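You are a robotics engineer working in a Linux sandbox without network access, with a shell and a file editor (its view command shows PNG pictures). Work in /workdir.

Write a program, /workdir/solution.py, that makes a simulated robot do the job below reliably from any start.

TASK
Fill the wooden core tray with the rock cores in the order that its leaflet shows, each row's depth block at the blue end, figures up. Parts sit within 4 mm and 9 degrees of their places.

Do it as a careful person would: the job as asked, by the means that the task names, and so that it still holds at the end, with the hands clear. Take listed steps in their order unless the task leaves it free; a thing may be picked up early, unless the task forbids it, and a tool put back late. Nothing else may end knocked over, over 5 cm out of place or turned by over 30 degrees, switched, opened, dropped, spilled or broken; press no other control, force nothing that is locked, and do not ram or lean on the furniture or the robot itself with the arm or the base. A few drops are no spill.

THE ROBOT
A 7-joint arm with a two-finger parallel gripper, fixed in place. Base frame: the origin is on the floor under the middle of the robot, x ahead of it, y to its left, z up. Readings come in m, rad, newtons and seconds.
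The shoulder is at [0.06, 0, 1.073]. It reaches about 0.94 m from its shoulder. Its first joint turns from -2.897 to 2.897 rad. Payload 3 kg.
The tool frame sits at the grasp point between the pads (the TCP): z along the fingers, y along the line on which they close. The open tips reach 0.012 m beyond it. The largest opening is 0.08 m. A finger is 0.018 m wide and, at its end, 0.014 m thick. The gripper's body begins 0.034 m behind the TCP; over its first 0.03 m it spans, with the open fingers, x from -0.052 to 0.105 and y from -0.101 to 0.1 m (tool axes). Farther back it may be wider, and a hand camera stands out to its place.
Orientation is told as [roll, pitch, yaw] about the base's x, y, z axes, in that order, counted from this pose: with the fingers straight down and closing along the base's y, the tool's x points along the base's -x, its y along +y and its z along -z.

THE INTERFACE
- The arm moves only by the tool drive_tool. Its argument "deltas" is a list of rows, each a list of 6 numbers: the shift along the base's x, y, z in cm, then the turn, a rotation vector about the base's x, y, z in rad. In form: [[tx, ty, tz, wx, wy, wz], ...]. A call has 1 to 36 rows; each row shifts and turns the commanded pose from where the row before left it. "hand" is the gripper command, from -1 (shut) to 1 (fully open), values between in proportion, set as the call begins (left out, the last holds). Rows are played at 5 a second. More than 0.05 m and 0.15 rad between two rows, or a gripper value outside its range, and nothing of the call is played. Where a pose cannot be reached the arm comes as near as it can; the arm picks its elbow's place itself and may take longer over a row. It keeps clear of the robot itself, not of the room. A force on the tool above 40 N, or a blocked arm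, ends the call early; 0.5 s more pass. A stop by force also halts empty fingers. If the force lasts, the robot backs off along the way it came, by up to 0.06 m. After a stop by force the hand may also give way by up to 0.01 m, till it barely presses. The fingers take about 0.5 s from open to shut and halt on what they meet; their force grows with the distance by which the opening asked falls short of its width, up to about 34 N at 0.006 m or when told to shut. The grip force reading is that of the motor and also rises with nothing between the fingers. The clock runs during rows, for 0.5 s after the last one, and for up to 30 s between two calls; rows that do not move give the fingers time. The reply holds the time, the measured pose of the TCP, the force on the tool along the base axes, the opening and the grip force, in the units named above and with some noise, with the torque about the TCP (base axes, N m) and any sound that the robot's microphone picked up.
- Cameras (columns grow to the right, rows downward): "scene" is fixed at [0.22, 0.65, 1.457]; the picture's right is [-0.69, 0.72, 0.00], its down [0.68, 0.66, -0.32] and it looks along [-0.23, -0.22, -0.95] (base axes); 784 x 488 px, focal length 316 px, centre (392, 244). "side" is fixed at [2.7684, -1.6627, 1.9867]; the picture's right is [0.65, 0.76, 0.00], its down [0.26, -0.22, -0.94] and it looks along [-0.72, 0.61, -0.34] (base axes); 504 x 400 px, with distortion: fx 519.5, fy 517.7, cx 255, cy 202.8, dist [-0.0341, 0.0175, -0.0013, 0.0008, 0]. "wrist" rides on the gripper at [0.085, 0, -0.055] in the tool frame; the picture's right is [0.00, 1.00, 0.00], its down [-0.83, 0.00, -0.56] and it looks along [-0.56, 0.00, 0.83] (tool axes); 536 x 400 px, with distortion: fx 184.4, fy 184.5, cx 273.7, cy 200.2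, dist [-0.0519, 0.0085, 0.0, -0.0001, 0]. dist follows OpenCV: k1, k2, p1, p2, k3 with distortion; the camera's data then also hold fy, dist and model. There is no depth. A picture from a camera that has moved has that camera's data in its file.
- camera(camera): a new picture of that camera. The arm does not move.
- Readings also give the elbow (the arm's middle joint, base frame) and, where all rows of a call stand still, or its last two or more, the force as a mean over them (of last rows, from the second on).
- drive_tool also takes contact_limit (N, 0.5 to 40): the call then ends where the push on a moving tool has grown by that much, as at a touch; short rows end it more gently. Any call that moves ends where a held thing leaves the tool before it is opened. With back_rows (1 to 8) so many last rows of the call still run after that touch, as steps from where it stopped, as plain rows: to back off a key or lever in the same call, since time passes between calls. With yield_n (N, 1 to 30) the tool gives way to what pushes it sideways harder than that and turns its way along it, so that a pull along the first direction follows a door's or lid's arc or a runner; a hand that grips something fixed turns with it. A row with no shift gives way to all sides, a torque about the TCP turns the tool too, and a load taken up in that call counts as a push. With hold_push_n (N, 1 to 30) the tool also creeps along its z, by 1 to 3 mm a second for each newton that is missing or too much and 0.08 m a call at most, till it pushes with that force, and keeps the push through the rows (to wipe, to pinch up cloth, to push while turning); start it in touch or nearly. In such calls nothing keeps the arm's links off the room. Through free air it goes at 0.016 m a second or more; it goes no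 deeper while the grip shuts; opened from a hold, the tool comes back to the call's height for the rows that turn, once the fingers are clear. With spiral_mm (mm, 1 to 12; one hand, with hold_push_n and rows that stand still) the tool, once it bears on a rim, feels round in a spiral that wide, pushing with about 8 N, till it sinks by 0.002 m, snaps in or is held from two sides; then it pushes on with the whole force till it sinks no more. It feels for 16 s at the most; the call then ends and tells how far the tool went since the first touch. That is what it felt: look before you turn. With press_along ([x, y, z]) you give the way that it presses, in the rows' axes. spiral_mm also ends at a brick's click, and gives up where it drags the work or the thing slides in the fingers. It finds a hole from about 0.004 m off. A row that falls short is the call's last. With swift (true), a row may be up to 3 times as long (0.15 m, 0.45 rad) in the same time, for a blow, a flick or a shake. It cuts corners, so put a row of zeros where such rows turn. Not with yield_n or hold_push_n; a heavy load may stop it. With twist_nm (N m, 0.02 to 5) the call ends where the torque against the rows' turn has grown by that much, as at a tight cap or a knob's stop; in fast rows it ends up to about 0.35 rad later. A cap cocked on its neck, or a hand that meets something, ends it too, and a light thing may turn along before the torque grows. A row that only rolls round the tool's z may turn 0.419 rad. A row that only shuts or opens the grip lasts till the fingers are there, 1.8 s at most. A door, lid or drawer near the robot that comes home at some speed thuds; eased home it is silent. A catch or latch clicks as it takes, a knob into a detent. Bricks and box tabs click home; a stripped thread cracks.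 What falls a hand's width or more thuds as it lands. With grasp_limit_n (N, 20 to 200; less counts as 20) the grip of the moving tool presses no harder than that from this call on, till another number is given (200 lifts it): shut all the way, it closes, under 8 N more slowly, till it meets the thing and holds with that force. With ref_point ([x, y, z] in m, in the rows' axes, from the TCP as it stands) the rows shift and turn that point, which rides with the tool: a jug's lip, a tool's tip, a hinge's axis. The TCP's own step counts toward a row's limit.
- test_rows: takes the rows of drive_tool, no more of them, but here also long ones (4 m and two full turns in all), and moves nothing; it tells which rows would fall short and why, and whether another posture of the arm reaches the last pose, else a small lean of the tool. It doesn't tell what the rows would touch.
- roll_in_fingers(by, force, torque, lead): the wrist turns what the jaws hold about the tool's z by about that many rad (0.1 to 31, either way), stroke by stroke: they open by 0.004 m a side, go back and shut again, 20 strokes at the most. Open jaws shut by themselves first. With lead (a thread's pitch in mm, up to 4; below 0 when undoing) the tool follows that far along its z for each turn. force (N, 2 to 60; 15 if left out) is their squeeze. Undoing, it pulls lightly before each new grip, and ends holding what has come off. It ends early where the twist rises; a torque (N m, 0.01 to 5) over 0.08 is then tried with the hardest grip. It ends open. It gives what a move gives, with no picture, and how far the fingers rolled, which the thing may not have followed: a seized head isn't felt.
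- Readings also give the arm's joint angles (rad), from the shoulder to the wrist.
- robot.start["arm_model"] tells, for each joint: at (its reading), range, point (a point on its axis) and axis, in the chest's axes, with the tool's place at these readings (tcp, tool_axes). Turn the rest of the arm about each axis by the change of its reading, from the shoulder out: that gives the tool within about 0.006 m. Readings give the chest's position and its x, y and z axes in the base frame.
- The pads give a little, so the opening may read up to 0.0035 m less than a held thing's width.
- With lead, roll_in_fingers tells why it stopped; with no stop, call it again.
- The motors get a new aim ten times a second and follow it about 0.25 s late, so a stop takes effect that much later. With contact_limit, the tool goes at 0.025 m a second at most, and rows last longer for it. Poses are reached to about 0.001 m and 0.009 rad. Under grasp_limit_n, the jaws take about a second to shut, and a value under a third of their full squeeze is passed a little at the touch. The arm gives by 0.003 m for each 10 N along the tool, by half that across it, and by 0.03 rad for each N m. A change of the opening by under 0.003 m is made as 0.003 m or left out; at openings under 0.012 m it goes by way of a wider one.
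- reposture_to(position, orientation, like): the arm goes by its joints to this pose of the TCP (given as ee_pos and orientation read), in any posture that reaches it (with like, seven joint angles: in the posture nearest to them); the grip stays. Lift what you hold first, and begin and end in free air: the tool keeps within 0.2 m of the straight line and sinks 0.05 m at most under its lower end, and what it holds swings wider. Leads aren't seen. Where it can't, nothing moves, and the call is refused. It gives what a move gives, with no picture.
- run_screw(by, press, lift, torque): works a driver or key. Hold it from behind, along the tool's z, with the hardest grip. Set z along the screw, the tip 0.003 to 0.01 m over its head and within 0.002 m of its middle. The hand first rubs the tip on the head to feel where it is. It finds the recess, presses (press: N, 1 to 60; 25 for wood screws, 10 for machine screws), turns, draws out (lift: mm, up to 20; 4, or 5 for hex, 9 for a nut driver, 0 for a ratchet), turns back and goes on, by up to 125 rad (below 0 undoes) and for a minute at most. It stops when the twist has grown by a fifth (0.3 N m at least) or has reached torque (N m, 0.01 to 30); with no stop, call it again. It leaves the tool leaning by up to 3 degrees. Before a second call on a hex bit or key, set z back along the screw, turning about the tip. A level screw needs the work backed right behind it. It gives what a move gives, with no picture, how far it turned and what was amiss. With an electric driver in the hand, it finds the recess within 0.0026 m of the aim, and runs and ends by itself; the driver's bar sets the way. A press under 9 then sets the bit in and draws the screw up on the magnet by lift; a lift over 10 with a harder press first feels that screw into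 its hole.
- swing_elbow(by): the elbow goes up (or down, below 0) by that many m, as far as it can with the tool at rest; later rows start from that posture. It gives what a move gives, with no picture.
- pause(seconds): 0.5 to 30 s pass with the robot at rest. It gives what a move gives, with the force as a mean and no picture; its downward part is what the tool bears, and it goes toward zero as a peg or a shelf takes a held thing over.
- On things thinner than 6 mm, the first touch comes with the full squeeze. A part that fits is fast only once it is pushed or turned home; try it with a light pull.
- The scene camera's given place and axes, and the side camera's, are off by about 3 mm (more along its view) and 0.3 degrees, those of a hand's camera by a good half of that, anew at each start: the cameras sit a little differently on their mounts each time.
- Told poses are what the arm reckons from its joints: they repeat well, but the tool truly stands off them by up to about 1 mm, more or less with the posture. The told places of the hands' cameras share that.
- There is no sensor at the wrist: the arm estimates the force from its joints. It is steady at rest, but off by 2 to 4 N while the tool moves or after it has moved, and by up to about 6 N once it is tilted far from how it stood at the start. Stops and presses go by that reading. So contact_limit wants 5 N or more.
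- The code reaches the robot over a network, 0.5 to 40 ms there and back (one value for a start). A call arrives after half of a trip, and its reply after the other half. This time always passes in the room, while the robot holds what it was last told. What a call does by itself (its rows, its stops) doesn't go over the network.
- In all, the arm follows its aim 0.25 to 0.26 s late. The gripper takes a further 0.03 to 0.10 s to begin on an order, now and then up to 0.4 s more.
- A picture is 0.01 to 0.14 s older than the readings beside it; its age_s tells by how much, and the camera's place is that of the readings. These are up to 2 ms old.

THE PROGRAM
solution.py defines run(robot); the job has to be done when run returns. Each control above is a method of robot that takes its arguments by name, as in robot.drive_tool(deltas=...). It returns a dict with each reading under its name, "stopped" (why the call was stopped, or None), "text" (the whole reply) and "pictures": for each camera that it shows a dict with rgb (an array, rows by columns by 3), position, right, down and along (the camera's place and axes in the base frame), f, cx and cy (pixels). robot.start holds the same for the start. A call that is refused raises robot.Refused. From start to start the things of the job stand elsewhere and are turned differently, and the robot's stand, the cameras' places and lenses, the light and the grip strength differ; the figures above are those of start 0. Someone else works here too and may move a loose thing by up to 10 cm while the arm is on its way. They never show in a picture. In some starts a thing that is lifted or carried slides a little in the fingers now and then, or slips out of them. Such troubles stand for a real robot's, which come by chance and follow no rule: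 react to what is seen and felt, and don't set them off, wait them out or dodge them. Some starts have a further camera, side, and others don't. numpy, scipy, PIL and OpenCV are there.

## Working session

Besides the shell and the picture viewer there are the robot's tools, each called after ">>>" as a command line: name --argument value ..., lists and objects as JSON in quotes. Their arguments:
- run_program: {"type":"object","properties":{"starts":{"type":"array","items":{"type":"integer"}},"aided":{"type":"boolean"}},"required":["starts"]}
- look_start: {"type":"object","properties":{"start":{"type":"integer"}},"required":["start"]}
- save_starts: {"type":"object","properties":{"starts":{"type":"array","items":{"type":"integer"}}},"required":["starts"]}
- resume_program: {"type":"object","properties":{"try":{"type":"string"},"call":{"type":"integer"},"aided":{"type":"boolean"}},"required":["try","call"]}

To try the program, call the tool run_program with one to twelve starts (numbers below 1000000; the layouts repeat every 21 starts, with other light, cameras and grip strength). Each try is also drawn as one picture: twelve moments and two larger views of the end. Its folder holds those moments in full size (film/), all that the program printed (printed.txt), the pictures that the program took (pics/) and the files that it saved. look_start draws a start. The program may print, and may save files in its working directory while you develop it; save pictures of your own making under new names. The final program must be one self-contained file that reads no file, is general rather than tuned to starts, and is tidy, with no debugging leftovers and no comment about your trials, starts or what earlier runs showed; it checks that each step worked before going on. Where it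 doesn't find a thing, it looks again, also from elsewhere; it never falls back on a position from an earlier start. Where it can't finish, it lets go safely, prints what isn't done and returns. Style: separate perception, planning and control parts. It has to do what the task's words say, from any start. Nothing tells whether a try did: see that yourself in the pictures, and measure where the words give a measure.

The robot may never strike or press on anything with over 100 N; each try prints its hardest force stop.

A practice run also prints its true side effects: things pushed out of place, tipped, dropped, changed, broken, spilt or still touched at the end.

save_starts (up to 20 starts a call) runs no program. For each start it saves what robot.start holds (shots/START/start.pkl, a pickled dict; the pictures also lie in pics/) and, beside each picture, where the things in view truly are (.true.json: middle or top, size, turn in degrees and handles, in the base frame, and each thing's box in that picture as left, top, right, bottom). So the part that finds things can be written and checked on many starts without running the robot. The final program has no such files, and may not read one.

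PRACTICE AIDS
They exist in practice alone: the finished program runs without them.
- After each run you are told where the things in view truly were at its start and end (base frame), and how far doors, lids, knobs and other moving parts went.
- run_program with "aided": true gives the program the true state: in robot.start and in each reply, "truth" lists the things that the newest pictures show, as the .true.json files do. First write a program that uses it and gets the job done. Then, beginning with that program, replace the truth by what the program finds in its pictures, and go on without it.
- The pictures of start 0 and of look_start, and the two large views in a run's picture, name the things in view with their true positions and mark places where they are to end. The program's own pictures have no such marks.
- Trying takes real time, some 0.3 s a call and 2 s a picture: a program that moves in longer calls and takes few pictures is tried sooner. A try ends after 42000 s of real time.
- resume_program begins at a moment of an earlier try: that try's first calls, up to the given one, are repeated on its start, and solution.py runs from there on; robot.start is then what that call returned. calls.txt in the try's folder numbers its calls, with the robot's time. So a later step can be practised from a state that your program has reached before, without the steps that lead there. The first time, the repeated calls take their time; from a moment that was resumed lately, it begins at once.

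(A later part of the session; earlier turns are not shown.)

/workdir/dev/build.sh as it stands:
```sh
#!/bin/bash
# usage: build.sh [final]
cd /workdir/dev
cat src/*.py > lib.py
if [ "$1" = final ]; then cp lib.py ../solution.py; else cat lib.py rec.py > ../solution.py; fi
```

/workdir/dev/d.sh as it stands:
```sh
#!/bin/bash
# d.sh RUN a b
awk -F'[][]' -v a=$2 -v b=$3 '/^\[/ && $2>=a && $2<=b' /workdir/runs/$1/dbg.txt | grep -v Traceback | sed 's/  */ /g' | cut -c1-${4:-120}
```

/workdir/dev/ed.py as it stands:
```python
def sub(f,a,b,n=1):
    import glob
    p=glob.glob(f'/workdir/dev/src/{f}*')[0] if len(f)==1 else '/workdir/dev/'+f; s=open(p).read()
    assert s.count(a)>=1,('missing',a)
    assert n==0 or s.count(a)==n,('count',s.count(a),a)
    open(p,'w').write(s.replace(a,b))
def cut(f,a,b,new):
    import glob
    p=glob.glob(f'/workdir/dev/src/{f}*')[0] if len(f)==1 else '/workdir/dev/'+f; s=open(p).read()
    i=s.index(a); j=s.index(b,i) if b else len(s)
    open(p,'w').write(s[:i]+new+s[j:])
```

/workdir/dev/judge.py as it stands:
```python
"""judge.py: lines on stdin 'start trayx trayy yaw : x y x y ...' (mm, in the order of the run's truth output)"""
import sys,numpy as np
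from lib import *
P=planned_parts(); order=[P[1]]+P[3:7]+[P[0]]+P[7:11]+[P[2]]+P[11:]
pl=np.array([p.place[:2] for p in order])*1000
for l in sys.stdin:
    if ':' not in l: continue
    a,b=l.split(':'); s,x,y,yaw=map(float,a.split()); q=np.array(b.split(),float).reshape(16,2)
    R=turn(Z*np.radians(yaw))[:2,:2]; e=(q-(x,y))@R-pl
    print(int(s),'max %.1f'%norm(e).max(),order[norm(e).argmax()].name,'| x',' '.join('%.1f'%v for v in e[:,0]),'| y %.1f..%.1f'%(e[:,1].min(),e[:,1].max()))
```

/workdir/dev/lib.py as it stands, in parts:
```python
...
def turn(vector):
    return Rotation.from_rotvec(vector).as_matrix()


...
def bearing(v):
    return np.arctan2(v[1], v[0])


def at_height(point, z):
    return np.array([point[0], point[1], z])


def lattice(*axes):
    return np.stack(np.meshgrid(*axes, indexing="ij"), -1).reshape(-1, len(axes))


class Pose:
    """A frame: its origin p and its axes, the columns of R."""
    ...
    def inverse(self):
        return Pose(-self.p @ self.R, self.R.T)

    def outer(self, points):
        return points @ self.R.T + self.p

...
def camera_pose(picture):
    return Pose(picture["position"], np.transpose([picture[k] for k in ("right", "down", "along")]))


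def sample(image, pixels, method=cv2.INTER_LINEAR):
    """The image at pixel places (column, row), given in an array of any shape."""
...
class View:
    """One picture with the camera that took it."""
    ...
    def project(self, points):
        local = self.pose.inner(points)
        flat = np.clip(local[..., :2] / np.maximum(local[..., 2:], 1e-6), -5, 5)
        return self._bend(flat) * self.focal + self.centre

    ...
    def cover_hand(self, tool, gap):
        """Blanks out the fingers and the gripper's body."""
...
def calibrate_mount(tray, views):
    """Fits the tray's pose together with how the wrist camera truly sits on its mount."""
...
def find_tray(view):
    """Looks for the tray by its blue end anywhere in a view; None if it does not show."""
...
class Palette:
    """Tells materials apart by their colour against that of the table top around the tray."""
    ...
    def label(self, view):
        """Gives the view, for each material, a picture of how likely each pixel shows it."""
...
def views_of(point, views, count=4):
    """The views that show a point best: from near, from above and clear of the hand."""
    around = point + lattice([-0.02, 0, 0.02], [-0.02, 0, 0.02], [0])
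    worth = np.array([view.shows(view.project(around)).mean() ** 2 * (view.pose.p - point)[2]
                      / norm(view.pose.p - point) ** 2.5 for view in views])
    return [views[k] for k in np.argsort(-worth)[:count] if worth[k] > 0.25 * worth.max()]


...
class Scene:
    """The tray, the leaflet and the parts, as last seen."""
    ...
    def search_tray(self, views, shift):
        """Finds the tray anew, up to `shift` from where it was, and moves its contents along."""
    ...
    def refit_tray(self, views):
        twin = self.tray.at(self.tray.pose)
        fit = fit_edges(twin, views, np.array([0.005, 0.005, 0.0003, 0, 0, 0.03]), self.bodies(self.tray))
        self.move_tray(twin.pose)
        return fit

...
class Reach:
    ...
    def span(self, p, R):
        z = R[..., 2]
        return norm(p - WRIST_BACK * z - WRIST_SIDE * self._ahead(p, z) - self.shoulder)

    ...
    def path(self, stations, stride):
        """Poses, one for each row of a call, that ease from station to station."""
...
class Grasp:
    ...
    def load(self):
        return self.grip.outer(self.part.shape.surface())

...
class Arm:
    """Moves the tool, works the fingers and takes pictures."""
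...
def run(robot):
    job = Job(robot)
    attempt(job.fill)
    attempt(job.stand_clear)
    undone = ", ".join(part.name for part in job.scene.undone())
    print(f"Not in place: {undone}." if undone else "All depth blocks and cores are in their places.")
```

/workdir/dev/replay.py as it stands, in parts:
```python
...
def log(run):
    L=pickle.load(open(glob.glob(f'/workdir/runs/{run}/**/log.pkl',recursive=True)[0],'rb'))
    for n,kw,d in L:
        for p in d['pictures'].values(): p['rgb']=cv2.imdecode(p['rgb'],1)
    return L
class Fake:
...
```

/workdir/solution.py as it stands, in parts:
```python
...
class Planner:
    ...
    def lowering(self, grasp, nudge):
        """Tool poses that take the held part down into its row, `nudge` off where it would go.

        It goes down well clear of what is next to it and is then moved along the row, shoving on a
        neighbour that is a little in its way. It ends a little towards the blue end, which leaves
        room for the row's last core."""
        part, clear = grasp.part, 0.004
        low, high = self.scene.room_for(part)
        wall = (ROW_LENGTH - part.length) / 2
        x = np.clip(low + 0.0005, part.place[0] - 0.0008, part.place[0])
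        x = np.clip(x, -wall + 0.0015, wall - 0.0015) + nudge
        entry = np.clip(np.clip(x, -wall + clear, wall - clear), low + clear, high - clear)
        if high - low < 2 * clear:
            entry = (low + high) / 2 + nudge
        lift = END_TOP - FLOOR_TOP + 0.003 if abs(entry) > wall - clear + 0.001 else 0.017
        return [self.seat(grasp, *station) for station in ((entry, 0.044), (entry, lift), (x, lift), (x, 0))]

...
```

```bash
cd /workdir/dev; python3 judge.py <<'E'
110 484.4 -343 -135 : 623 -283 583 -323 534 -374 494 -413 446 -462 582 -245 558 -269 507 -321 455 -373 409 -420 545 -205 512 -237 474 -275 444 -304 404 -345 358 -390
113 413.7 413.7 -45 : 354 550 396 511 445 462 483 424 534 375 315 511 340 488 391 436 444 383 489 336 275 473 306 441 345 403 375 373 416 333 460 287
114 685 0 -90 : 739 139 741 81 740 12 741 -42 741 -112 685 140 684 106 685 31 685 -43 684 -108 629 140 629 96 629 40 628 -2 629 -58 629 -122
115 535 150 -90 : 591 290 591 231 591 163 591 110 591 39 536 289 535 255 535 181 535 109 535 42 480 289 479 245 479 191 478 148 479 92 477 30
116 585 100 -90 : 639 239 641 183 640 113 641 58 641 -11 585 239 585 205 585 131 585 59 585 -8 529 241 529 196 529 140 529 99 529 42 530 -22
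117 535 -50 -90 : 590 90 591 33 591 -37 591 -90 591 -161 536 89 535 55 537 -20 535 -92 535 -157 480 90 478 46 478 -9 480 -51 480 -108 480 -172
118 343 413.7 -45 : 283 553 323 512 375 463 412 423 461 375 244 513 268 488 320 437 372 383 419 338 204 473 236 441 275 403 304 373 344 333 389 287
E
grep -n "arccos" src/*.py; ls ../runs/027_start118/pics | tail -3; python3 - <<'E'
import glob,cv2,numpy as np,json
from lib import *
T={105:(413.7,484.4,-45),106:(343,413.7,-45),107:(343,484.4,-45),108:(635,50,-90),109:(661.2,236.9,-45),111:(484.4,413.7,-45),112:(535,100,-90),110:(484.4,-343,-135),113:(413.7,413.7,-45),114:(685,0,-90),115:(535,150,-90),116:(585,100,-90),117:(535,-50,-90),118:(343,413.7,-45)}
open('tops.py','w').write('''"""top views of the filled trays from the last pictures: tops.py RUN:START:x:y:yaw ..."""
import glob,cv2,numpy as np,json,sys
from lib import *
out=[]
for a in sys.argv[1:]:
    s,x,y,yaw=a.split(':'); tray=Pose((float(x)/1e3,float(y)/1e3,.74),turn(Z*np.radians(float(yaw))))
    F=sorted(glob.glob(sorted(glob.glob(f'/workdir/runs/*_start{s}'))[-1]+'/pics/*wrist.png'))[-5:]; V=[]
    for f in F:
        d=json.load(open(f[:-4]+'.json')); d['rgb']=cv2.imread(f); V.append(View(d))
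    v=views_of(tray.outer(np.array([-.13,0,.05])),V)[0]
    g=lattice(np.linspace(.1,-.1,180),np.linspace(-.18,.18,324),[.05])[:,[1,0,2]].reshape(180,324,3)
    im=sample(v.rgb,v.project(tray.outer(g)),cv2.INTER_CUBIC).copy(); cv2.putText(im,s,(270,16),0,.6,(255,0,255),2); out.append(im)
while len(out)%4: out.append(0*out[0])
cv2.imwrite('o.png',np.vstack([np.hstack(out[i:i+4]) for i in range(0,len(out),4)]))
''')
import subprocess; subprocess.run(['python3','tops.py']+[f'{s}:{x}:{y}:{w}' for s,(x,y,w) in sorted(T.items())])
E
```

```text
110 max 2.8 95 mm sandstone core | x -1.1 -2.7 -1.2 0.5 -1.0 1.0 0.3 -0.5 -0.7 -0.6 -0.9 0.7 -1.0 -0.7 -0.9 0.0 | y -1.1..2.0
113 max 2.7 72 mm limestone core | x 0.7 -0.2 -0.0 -0.4 0.1 0.7 0.0 -0.8 0.5 -0.1 -0.4 -0.3 -1.3 -0.3 -0.5 -0.2 | y -1.9..2.7
114 max 2.0 40 mm granite core | x 0.3 0.2 0.0 -0.2 -0.3 -0.7 -1.3 0.0 0.3 -0.3 -0.4 -0.9 -0.3 0.3 -1.1 -0.6 | y -2.0..1.0
115 max 4.0 52 mm gneiss core | x -0.7 0.2 -1.0 -2.2 -1.3 0.3 -0.3 0.0 -1.7 -0.3 0.6 0.1 -1.3 0.3 -1.1 -2.6 | y -3.0..1.0
116 max 2.1 95 mm sandstone core | x 0.3 -1.8 -1.0 -0.2 -1.3 0.3 -0.3 0.0 -1.7 -0.3 -1.4 -0.9 -0.3 -0.7 -1.1 -0.6 | y -1.0..1.0
117 max 2.4 65 mm sandstone core | x -0.7 -1.8 -1.0 -2.2 -1.3 0.3 -0.3 1.0 -0.7 -1.3 -0.4 -0.9 -1.3 -0.7 -1.1 -0.6 | y -2.0..2.0
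118 max 2.5 95 mm sandstone core | x -1.6 -2.5 -0.2 0.0 -1.5 -0.9 -0.9 -1.7 -0.5 -1.1 -0.6 0.2 -0.8 -0.5 -1.4 -0.5 | y -2.1..2.5
src/b_geometry.py:174:        grazing = np.arccos(radius / np.maximum(norm(eye[..., 1:]), radius))
src/g_scene.py:240:        return offset, np.arccos(min(level, 1))
468_wrist.png
470_wrist.json
470_wrist.png
```

View /workdir/dev/o.png

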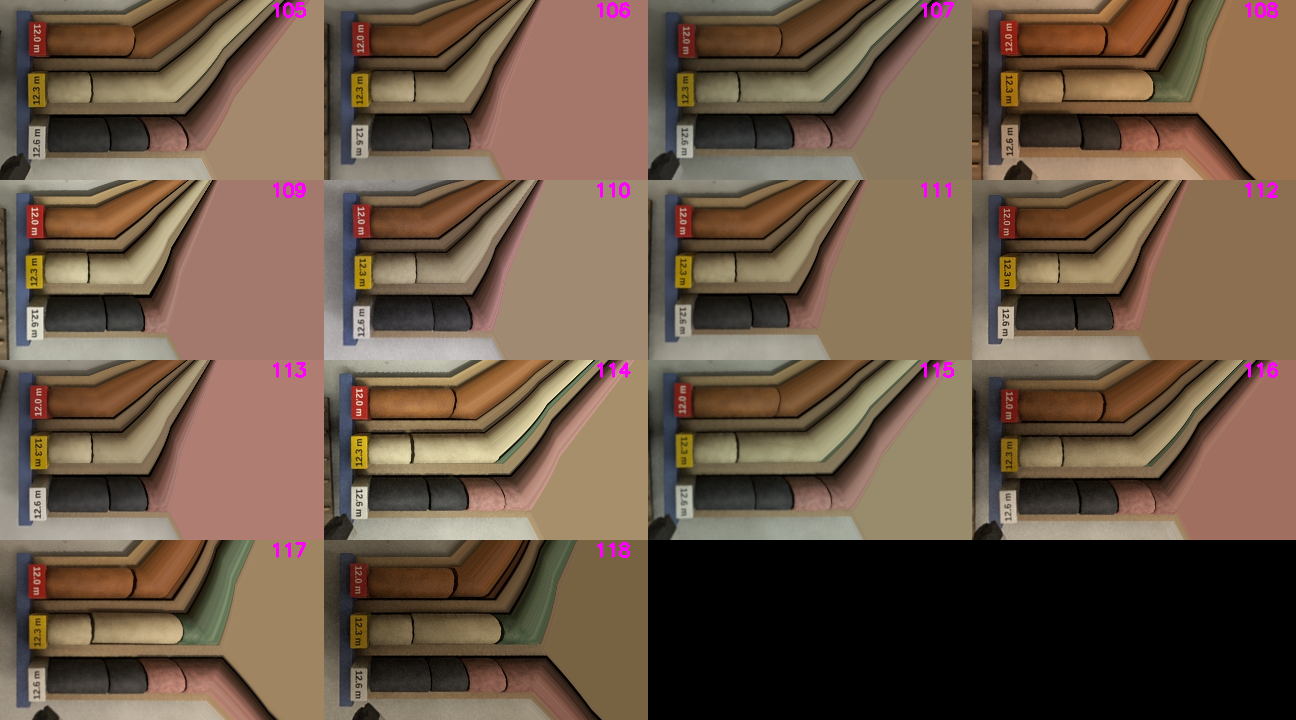

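```bash
cd /workdir/dev; python3 - <<'E'
from ed import *
sub('g','np.arccos(min(level, 1))','np.arccos(np.clip(level, -1, 1))')
E
./build.sh
```

```text
(no output)
```

>>> run_program --starts '[107,115,116]' --aided true

```text
start 107: the program ran to its end; ended at 547 s after 311 calls; force stops 0; side effects: none; picture: runs/028_start107/film.png
truly, at the start (base frame, m): red depth block middle [0.317, 0.24, 0.759], turned 164.0 degrees; long sandstone core middle [-0.017, 0.707, 0.766], turned -44.0 degrees; short sandstone core middle [0.498, 0.04, 0.758], turned -170.0 degrees; medium sandstone core middle [0.3, 0.743, 0.758], turned -19.0 degrees; medium limestone core middle [0.11, 0.681, 0.766], turned -44.0 degrees; yellow depth block middle [0.163, 0.422, 0.759], turned 67.0 degrees; short limestone core middle [0.115, 0.513, 0.758], turned -60.0 degrees; long limestone core middle [0.649, 0.196, 0.766], turned -22.0 degrees; short schist core middle [0.031, 0.757, 0.766], turned -44.0 degrees; long schist core middle [0.37, 0.156, 0.758], turned -65.0 degrees; white depth block middle [0.345, 0.285, 0.759], turned -152.0 degrees; long basalt core middle [0.573, 0.301, 0.766], turned -22.0 degrees; short basalt core middle [0.061, 0.631, 0.766], turned -44.0 degrees; short granite core middle [0.546, 0.236, 0.766], turned -22.0 degrees; long granite core middle [-0.066, 0.657, 0.766], turned -44.0 degrees; gneiss core middle [0.135, 0.832, 0.762], turned -166.0 degrees
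truly, at the end (base frame, m): red depth block middle [0.285, 0.623, 0.774], turned -135.0 degrees; long sandstone core middle [0.326, 0.583, 0.773], turned -45.0 degrees; short sandstone core middle [0.373, 0.534, 0.773], turned -44.0 degrees; medium sandstone core middle [0.412, 0.496, 0.773], turned 136.0 degrees; medium limestone core middle [0.461, 0.446, 0.773], turned -45.0 degrees; yellow depth block middle [0.245, 0.585, 0.774], turned 46.0 degrees; short limestone core middle [0.27, 0.559, 0.773], turned -45.0 degrees; long limestone core middle [0.322, 0.507, 0.773], turned -45.0 degrees; short schist core middle [0.373, 0.455, 0.773], turned -45.0 degrees; long schist core middle [0.42, 0.41, 0.773], turned -45.0 degrees; white depth block middle [0.206, 0.544, 0.774], turned -134.0 degrees; long basalt core middle [0.238, 0.513, 0.773], turned -45.0 degrees; short basalt core middle [0.276, 0.474, 0.773], turned -45.0 degrees; short granite core middle [0.306, 0.445, 0.773], turned -45.0 degrees; long granite core middle [0.345, 0.405, 0.773], turned -45.0 degrees; gneiss core middle [0.391, 0.358, 0.773], turned 135.0 degrees
All depth blocks and cores are in their places.

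start 115: the program ran to its end; ended at 574 s after 325 calls; force stops 0; side effects: none; picture: runs/028_start115/film.png
truly, at the start (base frame, m): red depth block middle [0.384, 0.131, 0.759], turned -11.0 degrees; long sandstone core middle [0.484, 0.621, 0.758], turned -173.0 degrees; short sandstone core middle [0.338, -0.238, 0.758], turned 121.0 degrees; medium sandstone core middle [0.681, 0.255, 0.758], turned -72.0 degrees; medium limestone core middle [0.509, 0.409, 0.766], turned -88.0 degrees; yellow depth block middle [0.348, 0.282, 0.759], turned 146.0 degrees; short limestone core middle [0.369, 0.404, 0.766], turned -88.0 degrees; long limestone core middle [0.558, -0.341, 0.758], turned 14.0 degrees; short schist core middle [0.506, 0.519, 0.766], turned -88.0 degrees; long schist core middle [0.462, -0.154, 0.766], turned -75.0 degrees; white depth block middle [0.355, 0.054, 0.759], turned -93.0 degrees; long basalt core middle [0.597, -0.118, 0.766], turned -75.0 degrees; short basalt core middle [0.439, 0.407, 0.766], turned -88.0 degrees; short granite core middle [0.53, -0.136, 0.766], turned -75.0 degrees; long granite core middle [0.366, 0.514, 0.766], turned -88.0 degrees; gneiss core middle [0.688, 0.416, 0.758], turned 39.0 degrees
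truly, at the end (base frame, m): red depth block middle [0.591, 0.29, 0.774], turned 0.0 degrees; long sandstone core middle [0.591, 0.233, 0.773], turned 90.0 degrees; short sandstone core middle [0.591, 0.162, 0.773], turned -90.0 degrees; medium sandstone core middle [0.591, 0.108, 0.773], turned -90.0 degrees; medium limestone core middle [0.591, 0.038, 0.773], turned -91.0 degrees; yellow depth block middle [0.535, 0.289, 0.774], turned 179.0 degrees; short limestone core middle [0.536, 0.254, 0.773], turned -90.0 degrees; long limestone core middle [0.537, 0.181, 0.773], turned 90.0 degrees; short schist core middle [0.535, 0.107, 0.773], turned -89.0 degrees; long schist core middle [0.535, 0.041, 0.773], turned -90.0 degrees; white depth block middle [0.479, 0.289, 0.774], turned 180.0 degrees; long basalt core middle [0.479, 0.245, 0.773], turned -90.0 degrees; short basalt core middle [0.479, 0.189, 0.773], turned -90.0 degrees; short granite core middle [0.479, 0.148, 0.773], turned -90.0 degrees; long granite core middle [0.479, 0.091, 0.773], turned -90.0 degrees; gneiss core middle [0.48, 0.027, 0.773], turned 90.0 degrees
Setback: the yellow depth block left the fingers.
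All depth blocks and cores are in their places.

start 116: the program ran to its end; ended at 544 s after 312 calls; force stops 0; side effects: none; picture: runs/028_start116/film.png
truly, at the start (base frame, m): red depth block middle [0.385, 0.02, 0.759], turned -143.0 degrees; long sandstone core middle [0.495, 0.47, 0.766], turned -90.0 degrees; short sandstone core middle [0.415, -0.246, 0.758], turned 100.0 degrees; medium sandstone core middle [0.635, 0.36, 0.766], turned -90.0 degrees; medium limestone core middle [0.565, 0.36, 0.766], turned -90.0 degrees; yellow depth block middle [0.353, 0.198, 0.759], turned -22.0 degrees; short limestone core middle [0.425, 0.36, 0.766], turned -90.0 degrees; long limestone core middle [0.571, -0.286, 0.766], turned -103.0 degrees; short schist core middle [0.598, 0.572, 0.758], turned -148.0 degrees; long schist core middle [0.536, -0.126, 0.766], turned 77.0 degrees; white depth block middle [0.413, 0.173, 0.759], turned -76.0 degrees; long basalt core middle [0.663, -0.194, 0.766], turned -103.0 degrees; short basalt core middle [0.495, 0.36, 0.766], turned -90.0 degrees; short granite core middle [0.595, -0.179, 0.766], turned -103.0 degrees; long granite core middle [0.425, 0.47, 0.766], turned -90.0 degrees; gneiss core middle [0.744, 0.485, 0.758], turned 106.0 degrees
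truly, at the end (base frame, m): red depth block middle [0.639, 0.239, 0.774], turned -180.0 degrees; long sandstone core middle [0.641, 0.182, 0.773], turned -90.0 degrees; short sandstone core middle [0.641, 0.112, 0.773], turned 89.0 degrees; medium sandstone core middle [0.641, 0.059, 0.773], turned -89.0 degrees; medium limestone core middle [0.642, -0.011, 0.773], turned -90.0 degrees; yellow depth block middle [0.585, 0.239, 0.774], turned 0.0 degrees; short limestone core middle [0.585, 0.205, 0.773], turned -90.0 degrees; long limestone core middle [0.584, 0.132, 0.773], turned -90.0 degrees; short schist core middle [0.585, 0.058, 0.773], turned -90.0 degrees; long schist core middle [0.585, -0.008, 0.773], turned 89.0 degrees; white depth block middle [0.529, 0.239, 0.774], turned -1.0 degrees; long basalt core middle [0.529, 0.196, 0.773], turned -90.0 degrees; short basalt core middle [0.529, 0.141, 0.773], turned -90.0 degrees; short granite core middle [0.529, 0.099, 0.773], turned -89.0 degrees; long granite core middle [0.529, 0.042, 0.773], turned -90.0 degrees; gneiss core middle [0.53, -0.021, 0.773], turned 91.0 degrees
All depth blocks and cores are in their places.
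```

```bash
cd /workdir/dev; cat > endtray.py <<'E'
"""tray pose at the start and end of a clean run, from its pictures: endtray.py RUN..."""
import glob,cv2,json,sys
from lib import *
def load(f):
    d=json.load(open(f[:-4]+'.json')); d['rgb']=cv2.imread(f)[...,::-1].copy(); return View(d)
CAM=None
def wrist(f,cam):
    v=load(f); v.cover_hand(v.told@cam.inverse(),.08); return v
if __name__=='__main__':
  import pickle
  from replay import Fake
  for r in sys.argv[1:]:
    d=f'/workdir/runs/{r}/pics/'; cam=Arm(Fake([(0,0,pickle.load(open('/workdir/shots/0/start.pkl','rb')))])).camera
    F=sorted(glob.glob(d+'*wrist.png')); F=[f for f in F if not f.endswith('000_wrist.png')]
    A=[wrist(f,cam) for f in F[:5]]; B=[wrist(f,cam) for f in F[-5:]]; S=Scene()
    S.tray.pose=find_tray(load(sorted(glob.glob(d+'*scene.png'))[0])); S.palette=Palette(S.tray,A); [S.palette.label(v) for v in A+B]
    for sh in (.02,.01): S.search_tray(A,sh); m,fit=calibrate_mount(S.tray,A)
    a=S.tray.pose
    for v in B: v.pose=v.told@m
    for p in S.parts: p.pose=a@Pose(p.place)
    fit2=S.refit_tray(B); b=S.tray.pose
    print(r,'start',np.round(a.p[:2]*1e3,1),'%.2f'%np.degrees(bearing(a.R[:,0])),'end',np.round(b.p[:2]*1e3,1),'%.2f'%np.degrees(bearing(b.R[:,0])),'fit %.2f %.2f'%(fit,fit2))
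E
python3 endtray.py 027_start115 026_start108 026_start111; ls ../runs/026_start107/pics | grep png | tail -28 | tr '\n' ' '; python3 - <<'E'
import glob,cv2,numpy as np
F=sorted(glob.glob('/workdir/runs/026_start107/pics/*wrist.png'))[-26:-6]
ims=[]
for f in F:
    im=cv2.resize(cv2.imread(f),(268,200),interpolation=cv2.INTER_AREA); cv2.putText(im,f.split('/')[-1][:3],(4,16),0,.6,(255,0,255),2); ims.append(im)
cv2.imwrite('o.png',np.vstack([np.hstack(ims[i:i+5]) for i in range(0,20,5)]))
E
```

```text
027_start115 start [535.5 149.4] -90.03 end [534.7 149.6] -90.04 fit 0.87 0.84
026_start108 start [635.6  48.7] -89.92 end [635.9  49.1] -89.97 fit 0.98 0.92
026_start111 start [484.4 413. ] -45.04 end [484.2 413.1] -44.97 fit 0.89 0.94
306_wrist.png 313_wrist.png 320_wrist.png 323_wrist.png 325_wrist.png 330_wrist.png 332_wrist.png 334_wrist.png 338_wrist.png 340_wrist.png 345_wrist.png 347_wrist.png 349_wrist.png 351_wrist.png 353_wrist.png 360_wrist.png 365_wrist.png 367_wrist.png 369_wrist.png 373_wrist.png 375_wrist.png 381_wrist.png 388_wrist.png 391_wrist.png 393_wrist.png 395_wrist.png 397_wrist.png 399_wrist.png 
```

View /workdir/dev/o.png

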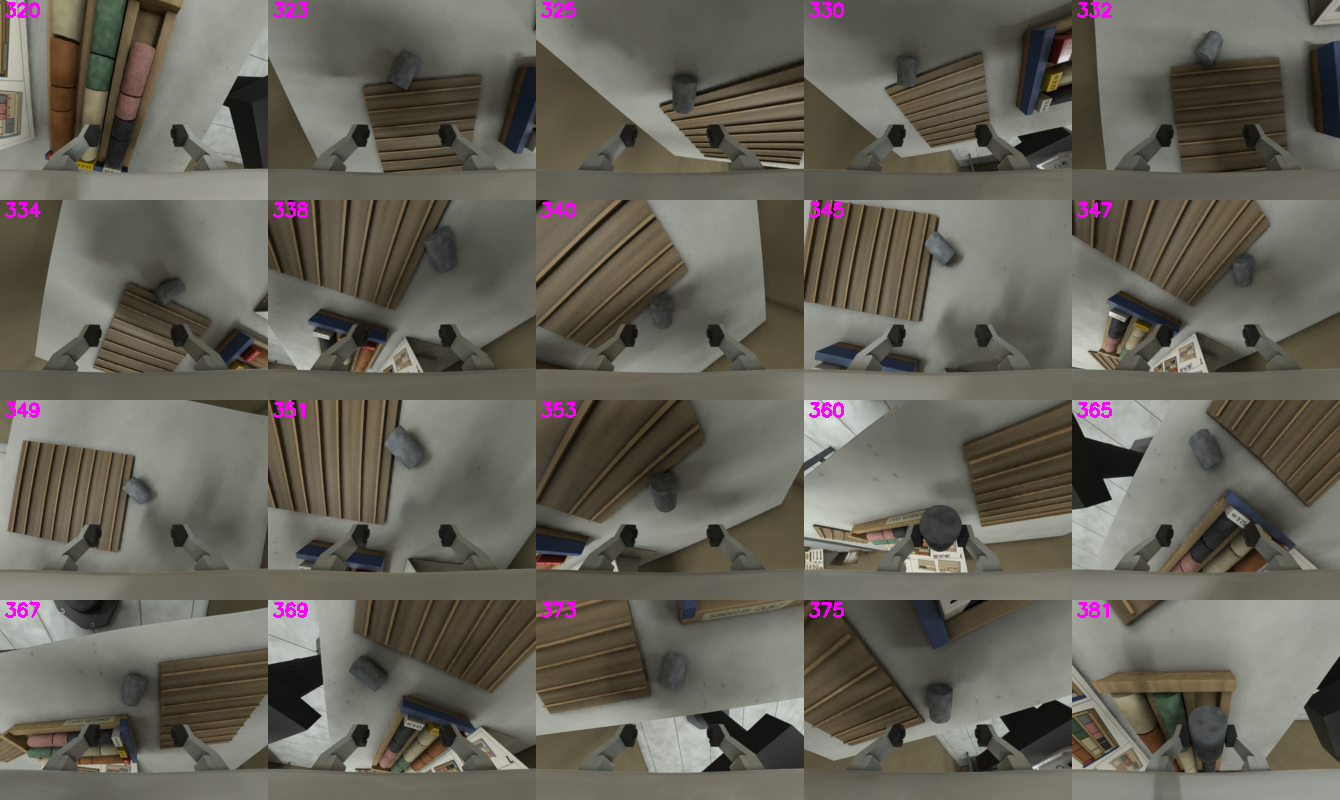

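```bash
cd /workdir/dev; sed -n '285,325p' ../runs/026_start107/calls.txt | awk '{printf "%s:%s:%s ", $1,$2,substr($4,1,1)}'; echo; ./d.sh 028_start107 284 300 | grep -v confirm; python3 - <<'E'
import pickle,numpy as np
L=pickle.load(open('/workdir/runs/028_start107/log.pkl','rb'))
for i in range(285,294):
    n,kw,d=L[i]
    if n=='drive_tool': print(i,d['clock'],kw.get('hand'),len(kw['deltas']),(d['stopped'] or '')[:60],d['ee_pos'],d['orientation'],d['ft_force'],d['joint angles'][3])
E
python3 - <<'E'
import json,sys,pickle
sys.path.insert(0,'/workdir/dev')
from replay import *
cam=Arm(Fake([(0,0,pickle.load(open('/workdir/shots/0/start.pkl','rb')))]))
for k in (325,340,353):
    d=json.load(open(f'/workdir/runs/026_start107/pics/{k}_wrist.json')); t=camera_pose(d)@cam.camera.inverse(); print(k,t.p.round(4),t.R[:,2].round(2),t.R[:,1].round(2),'span',cam.reach.span(t.p,t.R).round(3),cam.reach.span(at_height(t.p,.768),t.R).round(3))
E
```

```text
285:501.9:c 286:504.3:d 287:504.3:c 288:506.4:d 289:510.9:d 290:513.0:d 291:514.5:d 292:514.5:c 293:516.7:d 294:516.7:c 295:518.6:d 296:518.7:c 297:524.4:d 298:529.4:d 299:529.4:c 300:531.6:d 301:531.6:c 302:533.8:d 303:538.0:d 304:540.1:d 305:542.5:d 306:542.5:c 307:544.8:d 308:544.9:c 309:547.2:d 310:547.2:c 311:549.1:d 312:549.1:c 313:552.0:d 314:552.0:c 315:553.7:d 316:557.9:d 317:559.4:d 318:561.5:d 319:566.8:d 320:566.8:c 321:571.2:d 322:572.3:d 323:574.2:d 324:576.5:d 325:576.5:c 
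[289] short stopped in row 18: the force on the tool changed by as much as was asked; the commanded pose now lies on the
[290] PICKED gnei52 tilt 17 w [36.0, 44.0, 35.5] grip [-1.3, 0.0, 8.3] twist 1.9 direct True
[293] held True [0.54, 0.79, 0.81] [0.3, -1.7, -0.0] err [-0.2, -0.5, -2.5]
[300] SEAT gnei52 [-0.0, -0.4, 0.0] 0.0 deg
286 502.4 1.0 8  [0.1364, 0.8291, 0.8324] [-0.302, -0.157, -2.903] [0.6, 0.2, 0.2] 0.894
288 504.3 0.09999999999999987 4  [0.1365, 0.8308, 0.832] [-0.291, -0.037, -2.948] [0.7, 0.9, 0.7] 0.953
289 508.4 None 18 stopped in row 18: the force on the tool changed by as much  [0.1366, 0.8308, 0.7697] [-0.295, -0.031, -2.948] [0.9, -0.1, 0.8] 0.853
290 509.9 -1.0 4  [0.1367, 0.8308, 0.7695] [-0.295, -0.031, -2.948] [1.0, 0.7, 0.1] 0.853
291 512.2 None 9  [0.1366, 0.8317, 0.835] [-0.295, -0.031, -2.948] [0.0, 0.9, -1.4] 0.958
292 520.0 None 36  [0.3901, 0.3581, 0.8296] [-0.002, 0.174, 2.358] [-0.2, 1.8, -0.6] 2.421
325 [0.1368 0.8288 0.8324] [-0.22  0.25 -0.94] [ 0.18 -0.94 -0.29] span 0.703 0.712
340 [0.1235 0.8271 0.8325] [-0.2   0.26 -0.94] [-0.15  0.94  0.29] span 0.698 0.707
353 [0.1366 0.8303 0.8274] [ 0.16  0.22 -0.96] [-0.17  0.97  0.19] span 0.703 0.711
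```

```bash
cd /workdir/dev; python3 - <<'E'
from ed import *
sub('i','''        neighbour that is a little in its way. It ends a little towards the blue end, which leaves
        room for the row's last core."""''','''        neighbour that is a little in its way. A row's last cores end a little towards the blue end,
        which leaves room at the end wall."""''')
sub('i','part.place[0] - 0.0008, part.place[0])','part.place[0] - 0.0008 * (part in part.row[-3:]), part.place[0])')
E
./build.sh final; cp ../solution.py final_029.py; diff final_026.py final_029.py; awk 'length>120' ../solution.py | wc -l; cd ..; python3 -c "import solution"; rm -rf __pycache__
```

```text
1026c1026
<         return offset, np.arccos(min(level, 1))
---
>         return offset, np.arccos(np.clip(level, -1, 1))
1457,1458c1457,1458
<         neighbour that is a little in its way. It ends a little towards the blue end, which leaves
<         room for the row's last core."""
---
>         neighbour that is a little in its way. A row's last cores end a little towards the blue end,
>         which leaves room at the end wall."""
1462c1462
<         x = np.clip(low + 0.0005, part.place[0] - 0.0008, part.place[0])
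---
>         x = np.clip(low + 0.0005, part.place[0] - 0.0008 * (part in part.row[-3:]), part.place[0])
0
```

>>> run_program --starts '[119,120,121,122,123,124,125]'

```text
start 119: the program ran to its end; ended at 541 s after 313 calls; force stops 0; side effects: none; picture: runs/029_start119/film.png
truly, at the start (base frame, m): red depth block middle [0.332, -0.236, 0.759], turned -156.0 degrees; long sandstone core middle [0.719, -0.029, 0.766], turned -138.0 degrees; short sandstone core middle [0.128, -0.376, 0.758], turned 118.0 degrees; medium sandstone core middle [0.732, -0.207, 0.766], turned -138.0 degrees; medium limestone core middle [0.685, -0.155, 0.766], turned -138.0 degrees; yellow depth block middle [0.405, -0.112, 0.759], turned -112.0 degrees; short limestone core middle [0.464, -0.049, 0.758], turned 52.0 degrees; long limestone core middle [0.151, -0.592, 0.766], turned -134.0 degrees; short schist core middle [0.766, -0.081, 0.766], turned -138.0 degrees; long schist core middle [0.212, -0.341, 0.758], turned 144.0 degrees; white depth block middle [0.423, -0.206, 0.759], turned -174.0 degrees; long basalt core middle [0.278, -0.561, 0.766], turned -134.0 degrees; short basalt core middle [0.638, -0.104, 0.766], turned -138.0 degrees; short granite core middle [0.228, -0.512, 0.766], turned -134.0 degrees; long granite core middle [0.728, 0.219, 0.758], turned -1.0 degrees; gneiss core middle [0.857, -0.173, 0.762], turned -71.0 degrees
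truly, at the end (base frame, m): red depth block middle [0.621, -0.284, 0.774], turned 134.0 degrees; long sandstone core middle [0.58, -0.326, 0.773], turned -135.0 degrees; short sandstone core middle [0.532, -0.374, 0.773], turned -135.0 degrees; medium sandstone core middle [0.494, -0.412, 0.773], turned -135.0 degrees; medium limestone core middle [0.445, -0.461, 0.773], turned -135.0 degrees; yellow depth block middle [0.583, -0.244, 0.774], turned -43.0 degrees; short limestone core middle [0.559, -0.269, 0.773], turned 45.0 degrees; long limestone core middle [0.507, -0.321, 0.773], turned -135.0 degrees; short schist core middle [0.454, -0.373, 0.773], turned -135.0 degrees; long schist core middle [0.408, -0.419, 0.773], turned -135.0 degrees; white depth block middle [0.544, -0.205, 0.774], turned 138.0 degrees; long basalt core middle [0.511, -0.236, 0.773], turned -135.0 degrees; short basalt core middle [0.473, -0.276, 0.773], turned -135.0 degrees; short granite core middle [0.444, -0.304, 0.773], turned -135.0 degrees; long granite core middle [0.403, -0.346, 0.773], turned 45.0 degrees; gneiss core middle [0.359, -0.392, 0.773], turned -135.0 degrees
All depth blocks and cores are in their places.

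start 120: the program ran to its end; ended at 601 s after 333 calls; force stops 0; side effects: none; picture: runs/029_start120/film.png
truly, at the start (base frame, m): red depth block middle [0.399, 0.257, 0.759], turned 141.0 degrees; long sandstone core middle [0.074, 0.674, 0.766], turned -51.0 degrees; short sandstone core middle [0.438, 0.087, 0.758], turned 172.0 degrees; medium sandstone core middle [0.252, 0.677, 0.766], turned -51.0 degrees; medium limestone core middle [0.198, 0.633, 0.766], turned -51.0 degrees; yellow depth block middle [0.173, 0.463, 0.759], turned -165.0 degrees; short limestone core middle [0.194, 0.364, 0.758], turned 117.0 degrees; long limestone core middle [0.73, 0.14, 0.766], turned -18.0 degrees; short schist core middle [0.129, 0.719, 0.766], turned -51.0 degrees; long schist core middle [0.513, -0.006, 0.758], turned 149.0 degrees; white depth block middle [0.243, 0.407, 0.759], turned 112.0 degrees; long basalt core middle [0.646, 0.24, 0.766], turned -18.0 degrees; short basalt core middle [0.144, 0.589, 0.766], turned -51.0 degrees; short granite core middle [0.625, 0.174, 0.766], turned -18.0 degrees; long granite core middle [-0.062, 0.573, 0.758], turned 119.0 degrees; gneiss core middle [0.294, 0.847, 0.758], turned -43.0 degrees
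truly, at the end (base frame, m): red depth block middle [0.355, 0.551, 0.774], turned -136.0 degrees; long sandstone core middle [0.395, 0.511, 0.773], turned -45.0 degrees; short sandstone core middle [0.445, 0.461, 0.773], turned -45.0 degrees; medium sandstone core middle [0.483, 0.423, 0.773], turned -45.0 degrees; medium limestone core middle [0.533, 0.373, 0.773], turned -46.0 degrees; yellow depth block middle [0.315, 0.511, 0.774], turned -135.0 degrees; short limestone core middle [0.34, 0.487, 0.773], turned 135.0 degrees; long limestone core middle [0.392, 0.435, 0.773], turned -45.0 degrees; short schist core middle [0.443, 0.384, 0.773], turned -45.0 degrees; long schist core middle [0.492, 0.338, 0.773], turned 135.0 degrees; white depth block middle [0.276, 0.473, 0.774], turned 44.0 degrees; long basalt core middle [0.307, 0.441, 0.773], turned -45.0 degrees; short basalt core middle [0.345, 0.402, 0.773], turned -45.0 degrees; short granite core middle [0.375, 0.373, 0.773], turned -45.0 degrees; long granite core middle [0.415, 0.333, 0.773], turned 135.0 degrees; gneiss core middle [0.462, 0.289, 0.773], turned 135.0 degrees
All depth blocks and cores are in their places.

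start 121: the program ran to its end; ended at 544 s after 312 calls; force stops 0; side effects: none; picture: runs/029_start121/film.png
truly, at the start (base frame, m): red depth block middle [0.315, 0.258, 0.759], turned 136.0 degrees; long sandstone core middle [0.088, 0.612, 0.766], turned -45.0 degrees; short sandstone core middle [0.477, 0.056, 0.758], turned -35.0 degrees; medium sandstone core middle [0.409, 0.67, 0.758], turned -42.0 degrees; medium limestone core middle [0.216, 0.583, 0.766], turned -45.0 degrees; yellow depth block middle [0.193, 0.372, 0.759], turned 12.0 degrees; short limestone core middle [0.045, 0.477, 0.758], turned -30.0 degrees; long limestone core middle [0.878, 0.08, 0.758], turned -130.0 degrees; short schist core middle [0.093, 0.775, 0.758], turned 49.0 degrees; long schist core middle [0.565, 0.146, 0.766], turned -26.0 degrees; white depth block middle [0.242, 0.409, 0.759], turned -74.0 degrees; long basalt core middle [0.626, 0.272, 0.766], turned -26.0 degrees; short basalt core middle [0.166, 0.534, 0.766], turned -45.0 degrees; short granite core middle [0.595, 0.209, 0.766], turned -26.0 degrees; long granite core middle [0.039, 0.562, 0.766], turned -45.0 degrees; gneiss core middle [0.315, 0.754, 0.758], turned 106.0 degrees
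truly, at the end (base frame, m): red depth block middle [0.354, 0.552, 0.774], turned -135.0 degrees; long sandstone core middle [0.396, 0.511, 0.773], turned -45.0 degrees; short sandstone core middle [0.444, 0.463, 0.773], turned -45.0 degrees; medium sandstone core middle [0.483, 0.424, 0.773], turned -45.0 degrees; medium limestone core middle [0.532, 0.375, 0.773], turned -45.0 degrees; yellow depth block middle [0.315, 0.512, 0.774], turned 47.0 degrees; short limestone core middle [0.339, 0.488, 0.773], turned -46.0 degrees; long limestone core middle [0.393, 0.437, 0.773], turned -45.0 degrees; short schist core middle [0.443, 0.385, 0.773], turned -45.0 degrees; long schist core middle [0.49, 0.337, 0.773], turned -45.0 degrees; white depth block middle [0.276, 0.472, 0.774], turned 46.0 degrees; long basalt core middle [0.307, 0.441, 0.773], turned -45.0 degrees; short basalt core middle [0.346, 0.403, 0.773], turned -45.0 degrees; short granite core middle [0.375, 0.374, 0.773], turned -45.0 degrees; long granite core middle [0.417, 0.333, 0.773], turned -45.0 degrees; gneiss core middle [0.46, 0.286, 0.773], turned 135.0 degrees
All depth blocks and cores are in their places.

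start 122: the program ran to its end; ended at 775 s after 438 calls; force stops 0; side effects: none; picture: runs/029_start122/film.png
truly, at the start (base frame, m): red depth block middle [0.459, 0.08, 0.759], turned 27.0 degrees; long sandstone core middle [0.088, 0.541, 0.766], turned -45.0 degrees; short sandstone core middle [0.566, -0.052, 0.758], turned 123.0 degrees; medium sandstone core middle [0.409, 0.576, 0.758], turned 84.0 degrees; medium limestone core middle [0.216, 0.513, 0.766], turned -45.0 degrees; yellow depth block middle [0.264, 0.262, 0.759], turned -163.0 degrees; short limestone core middle [0.217, 0.356, 0.758], turned -46.0 degrees; long limestone core middle [0.685, 0.08, 0.766], turned -42.0 degrees; short schist core middle [0.138, 0.59, 0.766], turned -45.0 degrees; long schist core middle [0.415, 0.123, 0.758], turned -149.0 degrees; white depth block middle [0.323, 0.186, 0.759], turned -109.0 degrees; long basalt core middle [0.65, 0.206, 0.766], turned -42.0 degrees; short basalt core middle [0.166, 0.463, 0.766], turned -45.0 degrees; short granite core middle [0.603, 0.154, 0.766], turned -42.0 degrees; long granite core middle [0.105, 0.335, 0.758], turned 129.0 degrees; gneiss core middle [0.268, 0.643, 0.758], turned -40.0 degrees
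truly, at the end (base frame, m): red depth block middle [0.355, 0.482, 0.774], turned 44.0 degrees; long sandstone core middle [0.397, 0.443, 0.773], turned -45.0 degrees; short sandstone core middle [0.444, 0.393, 0.773], turned 135.0 degrees; medium sandstone core middle [0.484, 0.356, 0.773], turned 135.0 degrees; medium limestone core middle [0.532, 0.306, 0.773], turned 136.0 degrees; yellow depth block middle [0.317, 0.443, 0.774], turned -134.0 degrees; short limestone core middle [0.342, 0.42, 0.773], turned -45.0 degrees; long limestone core middle [0.392, 0.366, 0.773], turned -45.0 degrees; short schist core middle [0.442, 0.315, 0.773], turned -45.0 degrees; long schist core middle [0.49, 0.268, 0.773], turned -45.0 degrees; white depth block middle [0.277, 0.404, 0.774], turned -135.0 degrees; long basalt core middle [0.307, 0.371, 0.773], turned -45.0 degrees; short basalt core middle [0.346, 0.332, 0.773], turned -45.0 degrees; short granite core middle [0.375, 0.303, 0.773], turned -45.0 degrees; long granite core middle [0.416, 0.262, 0.773], turned 135.0 degrees; gneiss core middle [0.462, 0.219, 0.773], turned 136.0 degrees
Setback: the red depth block left the fingers.
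Setback: a move was refused (it found no way there; nothing moved).
Setback: the 96 mm limestone core left the fingers.
Setback: a move was refused (it found no way there; nothing moved).
Setback: a move was refused (it found no way there; nothing moved).
Setback: the 52 mm gneiss core left the fingers.
All depth blocks and cores are in their places.

start 123: the program ran to its end; ended at 585 s after 332 calls; force stops 0; side effects: none; picture: runs/029_start123/film.png
truly, at the start (base frame, m): red depth block middle [0.436, -0.128, 0.759], turned 18.0 degrees; long sandstone core middle [0.461, 0.305, 0.766], turned -91.0 degrees; short sandstone core middle [0.391, -0.24, 0.758], turned 11.0 degrees; medium sandstone core middle [0.725, 0.33, 0.758], turned 171.0 degrees; medium limestone core middle [0.53, 0.194, 0.766], turned -91.0 degrees; yellow depth block middle [0.42, 0.033, 0.759], turned -40.0 degrees; short limestone core middle [0.39, 0.196, 0.766], turned -91.0 degrees; long limestone core middle [0.514, -0.454, 0.766], turned -108.0 degrees; short schist core middle [0.518, 0.433, 0.758], turned 42.0 degrees; long schist core middle [0.394, -0.2, 0.758], turned -179.0 degrees; white depth block middle [0.414, -0.065, 0.759], turned -16.0 degrees; long basalt core middle [0.615, -0.372, 0.766], turned -108.0 degrees; short basalt core middle [0.46, 0.195, 0.766], turned -91.0 degrees; short granite core middle [0.548, -0.35, 0.766], turned -108.0 degrees; long granite core middle [0.442, 0.471, 0.758], turned -81.0 degrees; gneiss core middle [0.601, 0.303, 0.766], turned -91.0 degrees
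truly, at the end (base frame, m): red depth block middle [0.64, 0.09, 0.774], turned -4.0 degrees; long sandstone core middle [0.642, 0.031, 0.773], turned -90.0 degrees; short sandstone core middle [0.643, -0.038, 0.773], turned 90.0 degrees; medium sandstone core middle [0.642, -0.092, 0.773], turned 90.0 degrees; medium limestone core middle [0.641, -0.162, 0.773], turned -90.0 degrees; yellow depth block middle [0.585, 0.089, 0.774], turned 0.0 degrees; short limestone core middle [0.586, 0.055, 0.773], turned -90.0 degrees; long limestone core middle [0.585, -0.018, 0.773], turned -89.0 degrees; short schist core middle [0.587, -0.092, 0.773], turned 90.0 degrees; long schist core middle [0.585, -0.157, 0.773], turned -90.0 degrees; white depth block middle [0.531, 0.091, 0.774], turned 0.0 degrees; long basalt core middle [0.529, 0.045, 0.773], turned -90.0 degrees; short basalt core middle [0.53, -0.01, 0.773], turned -90.0 degrees; short granite core middle [0.529, -0.051, 0.773], turned -90.0 degrees; long granite core middle [0.529, -0.108, 0.773], turned -90.0 degrees; gneiss core middle [0.53, -0.171, 0.773], turned -90.0 degrees
All depth blocks and cores are in their places.

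start 124: the program ran to its end; ended at 609 s after 350 calls; force stops 0; side effects: none; picture: runs/029_start124/film.png
truly, at the start (base frame, m): red depth block middle [0.548, -0.001, 0.759], turned 89.0 degrees; long sandstone core middle [0.609, 0.422, 0.766], turned -84.0 degrees; short sandstone core middle [0.476, -0.218, 0.758], turned -86.0 degrees; medium sandstone core middle [0.76, 0.326, 0.766], turned -84.0 degrees; medium limestone core middle [0.69, 0.319, 0.766], turned -84.0 degrees; yellow depth block middle [0.559, 0.056, 0.759], turned -164.0 degrees; short limestone core middle [0.462, 0.306, 0.758], turned -124.0 degrees; long limestone core middle [0.668, -0.317, 0.766], turned -93.0 degrees; short schist core middle [0.679, 0.429, 0.766], turned -84.0 degrees; long schist core middle [0.493, -0.086, 0.758], turned 57.0 degrees; white depth block middle [0.492, 0.132, 0.759], turned -137.0 degrees; long basalt core middle [0.745, -0.211, 0.766], turned -93.0 degrees; short basalt core middle [0.581, 0.327, 0.766], turned -85.0 degrees; short granite core middle [0.675, -0.207, 0.766], turned -93.0 degrees; long granite core middle [0.54, 0.415, 0.766], turned -84.0 degrees; gneiss core middle [0.8, 0.493, 0.762], turned -170.0 degrees
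truly, at the end (base frame, m): red depth block middle [0.741, 0.188, 0.774], turned -179.0 degrees; long sandstone core middle [0.741, 0.131, 0.773], turned -90.0 degrees; short sandstone core middle [0.741, 0.063, 0.773], turned -90.0 degrees; medium sandstone core middle [0.74, 0.008, 0.773], turned -90.0 degrees; medium limestone core middle [0.74, -0.061, 0.773], turned -90.0 degrees; yellow depth block middle [0.686, 0.189, 0.774], turned -180.0 degrees; short limestone core middle [0.685, 0.154, 0.773], turned -90.0 degrees; long limestone core middle [0.685, 0.081, 0.773], turned -90.0 degrees; short schist core middle [0.685, 0.007, 0.773], turned -90.0 degrees; long schist core middle [0.685, -0.058, 0.773], turned 90.0 degrees; white depth block middle [0.629, 0.189, 0.774], turned 180.0 degrees; long basalt core middle [0.629, 0.146, 0.773], turned -90.0 degrees; short basalt core middle [0.629, 0.09, 0.773], turned -91.0 degrees; short granite core middle [0.629, 0.048, 0.773], turned -90.0 degrees; long granite core middle [0.629, -0.008, 0.773], turned -90.0 degrees; gneiss core middle [0.63, -0.073, 0.773], turned 90.0 degrees
All depth blocks and cores are in their places.

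start 125: the program ran to its end; ended at 547 s after 326 calls; force stops 0; side effects: none; picture: runs/029_start125/film.png
truly, at the start (base frame, m): red depth block middle [0.244, 0.266, 0.759], turned -178.0 degrees; long sandstone core middle [0.086, 0.626, 0.766], turned -54.0 degrees; short sandstone core middle [0.649, -0.073, 0.758], turned 112.0 degrees; medium sandstone core middle [0.264, 0.618, 0.766], turned -54.0 degrees; medium limestone core middle [0.207, 0.578, 0.766], turned -54.0 degrees; yellow depth block middle [0.219, 0.423, 0.759], turned -168.0 degrees; short limestone core middle [0.048, 0.474, 0.763], turned 22.0 degrees; long limestone core middle [0.715, 0.018, 0.758], turned -126.0 degrees; short schist core middle [0.143, 0.667, 0.766], turned -54.0 degrees; long schist core middle [0.484, 0.117, 0.766], turned -45.0 degrees; white depth block middle [0.355, 0.287, 0.759], turned -167.0 degrees; long basalt core middle [0.583, 0.216, 0.766], turned -45.0 degrees; short basalt core middle [0.151, 0.537, 0.766], turned -54.0 degrees; short granite core middle [0.534, 0.166, 0.766], turned -45.0 degrees; long granite core middle [0.03, 0.585, 0.766], turned -54.0 degrees; gneiss core middle [0.334, 0.808, 0.758], turned 37.0 degrees
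truly, at the end (base frame, m): red depth block middle [0.355, 0.551, 0.774], turned -135.0 degrees; long sandstone core middle [0.396, 0.512, 0.773], turned -45.0 degrees; short sandstone core middle [0.445, 0.461, 0.773], turned 135.0 degrees; medium sandstone core middle [0.482, 0.424, 0.773], turned -45.0 degrees; medium limestone core middle [0.534, 0.374, 0.773], turned -46.0 degrees; yellow depth block middle [0.315, 0.511, 0.774], turned -134.0 degrees; short limestone core middle [0.34, 0.488, 0.773], turned -45.0 degrees; long limestone core middle [0.391, 0.436, 0.773], turned -45.0 degrees; short schist core middle [0.443, 0.385, 0.773], turned -45.0 degrees; long schist core middle [0.489, 0.338, 0.773], turned -45.0 degrees; white depth block middle [0.276, 0.473, 0.774], turned -134.0 degrees; long basalt core middle [0.307, 0.441, 0.773], turned -45.0 degrees; short basalt core middle [0.346, 0.402, 0.773], turned -45.0 degrees; short granite core middle [0.375, 0.374, 0.773], turned -45.0 degrees; long granite core middle [0.416, 0.333, 0.773], turned -45.0 degrees; gneiss core middle [0.462, 0.29, 0.773], turned -45.0 degrees
Setback: the red depth block left the fingers.
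All depth blocks and cores are in their places.
```

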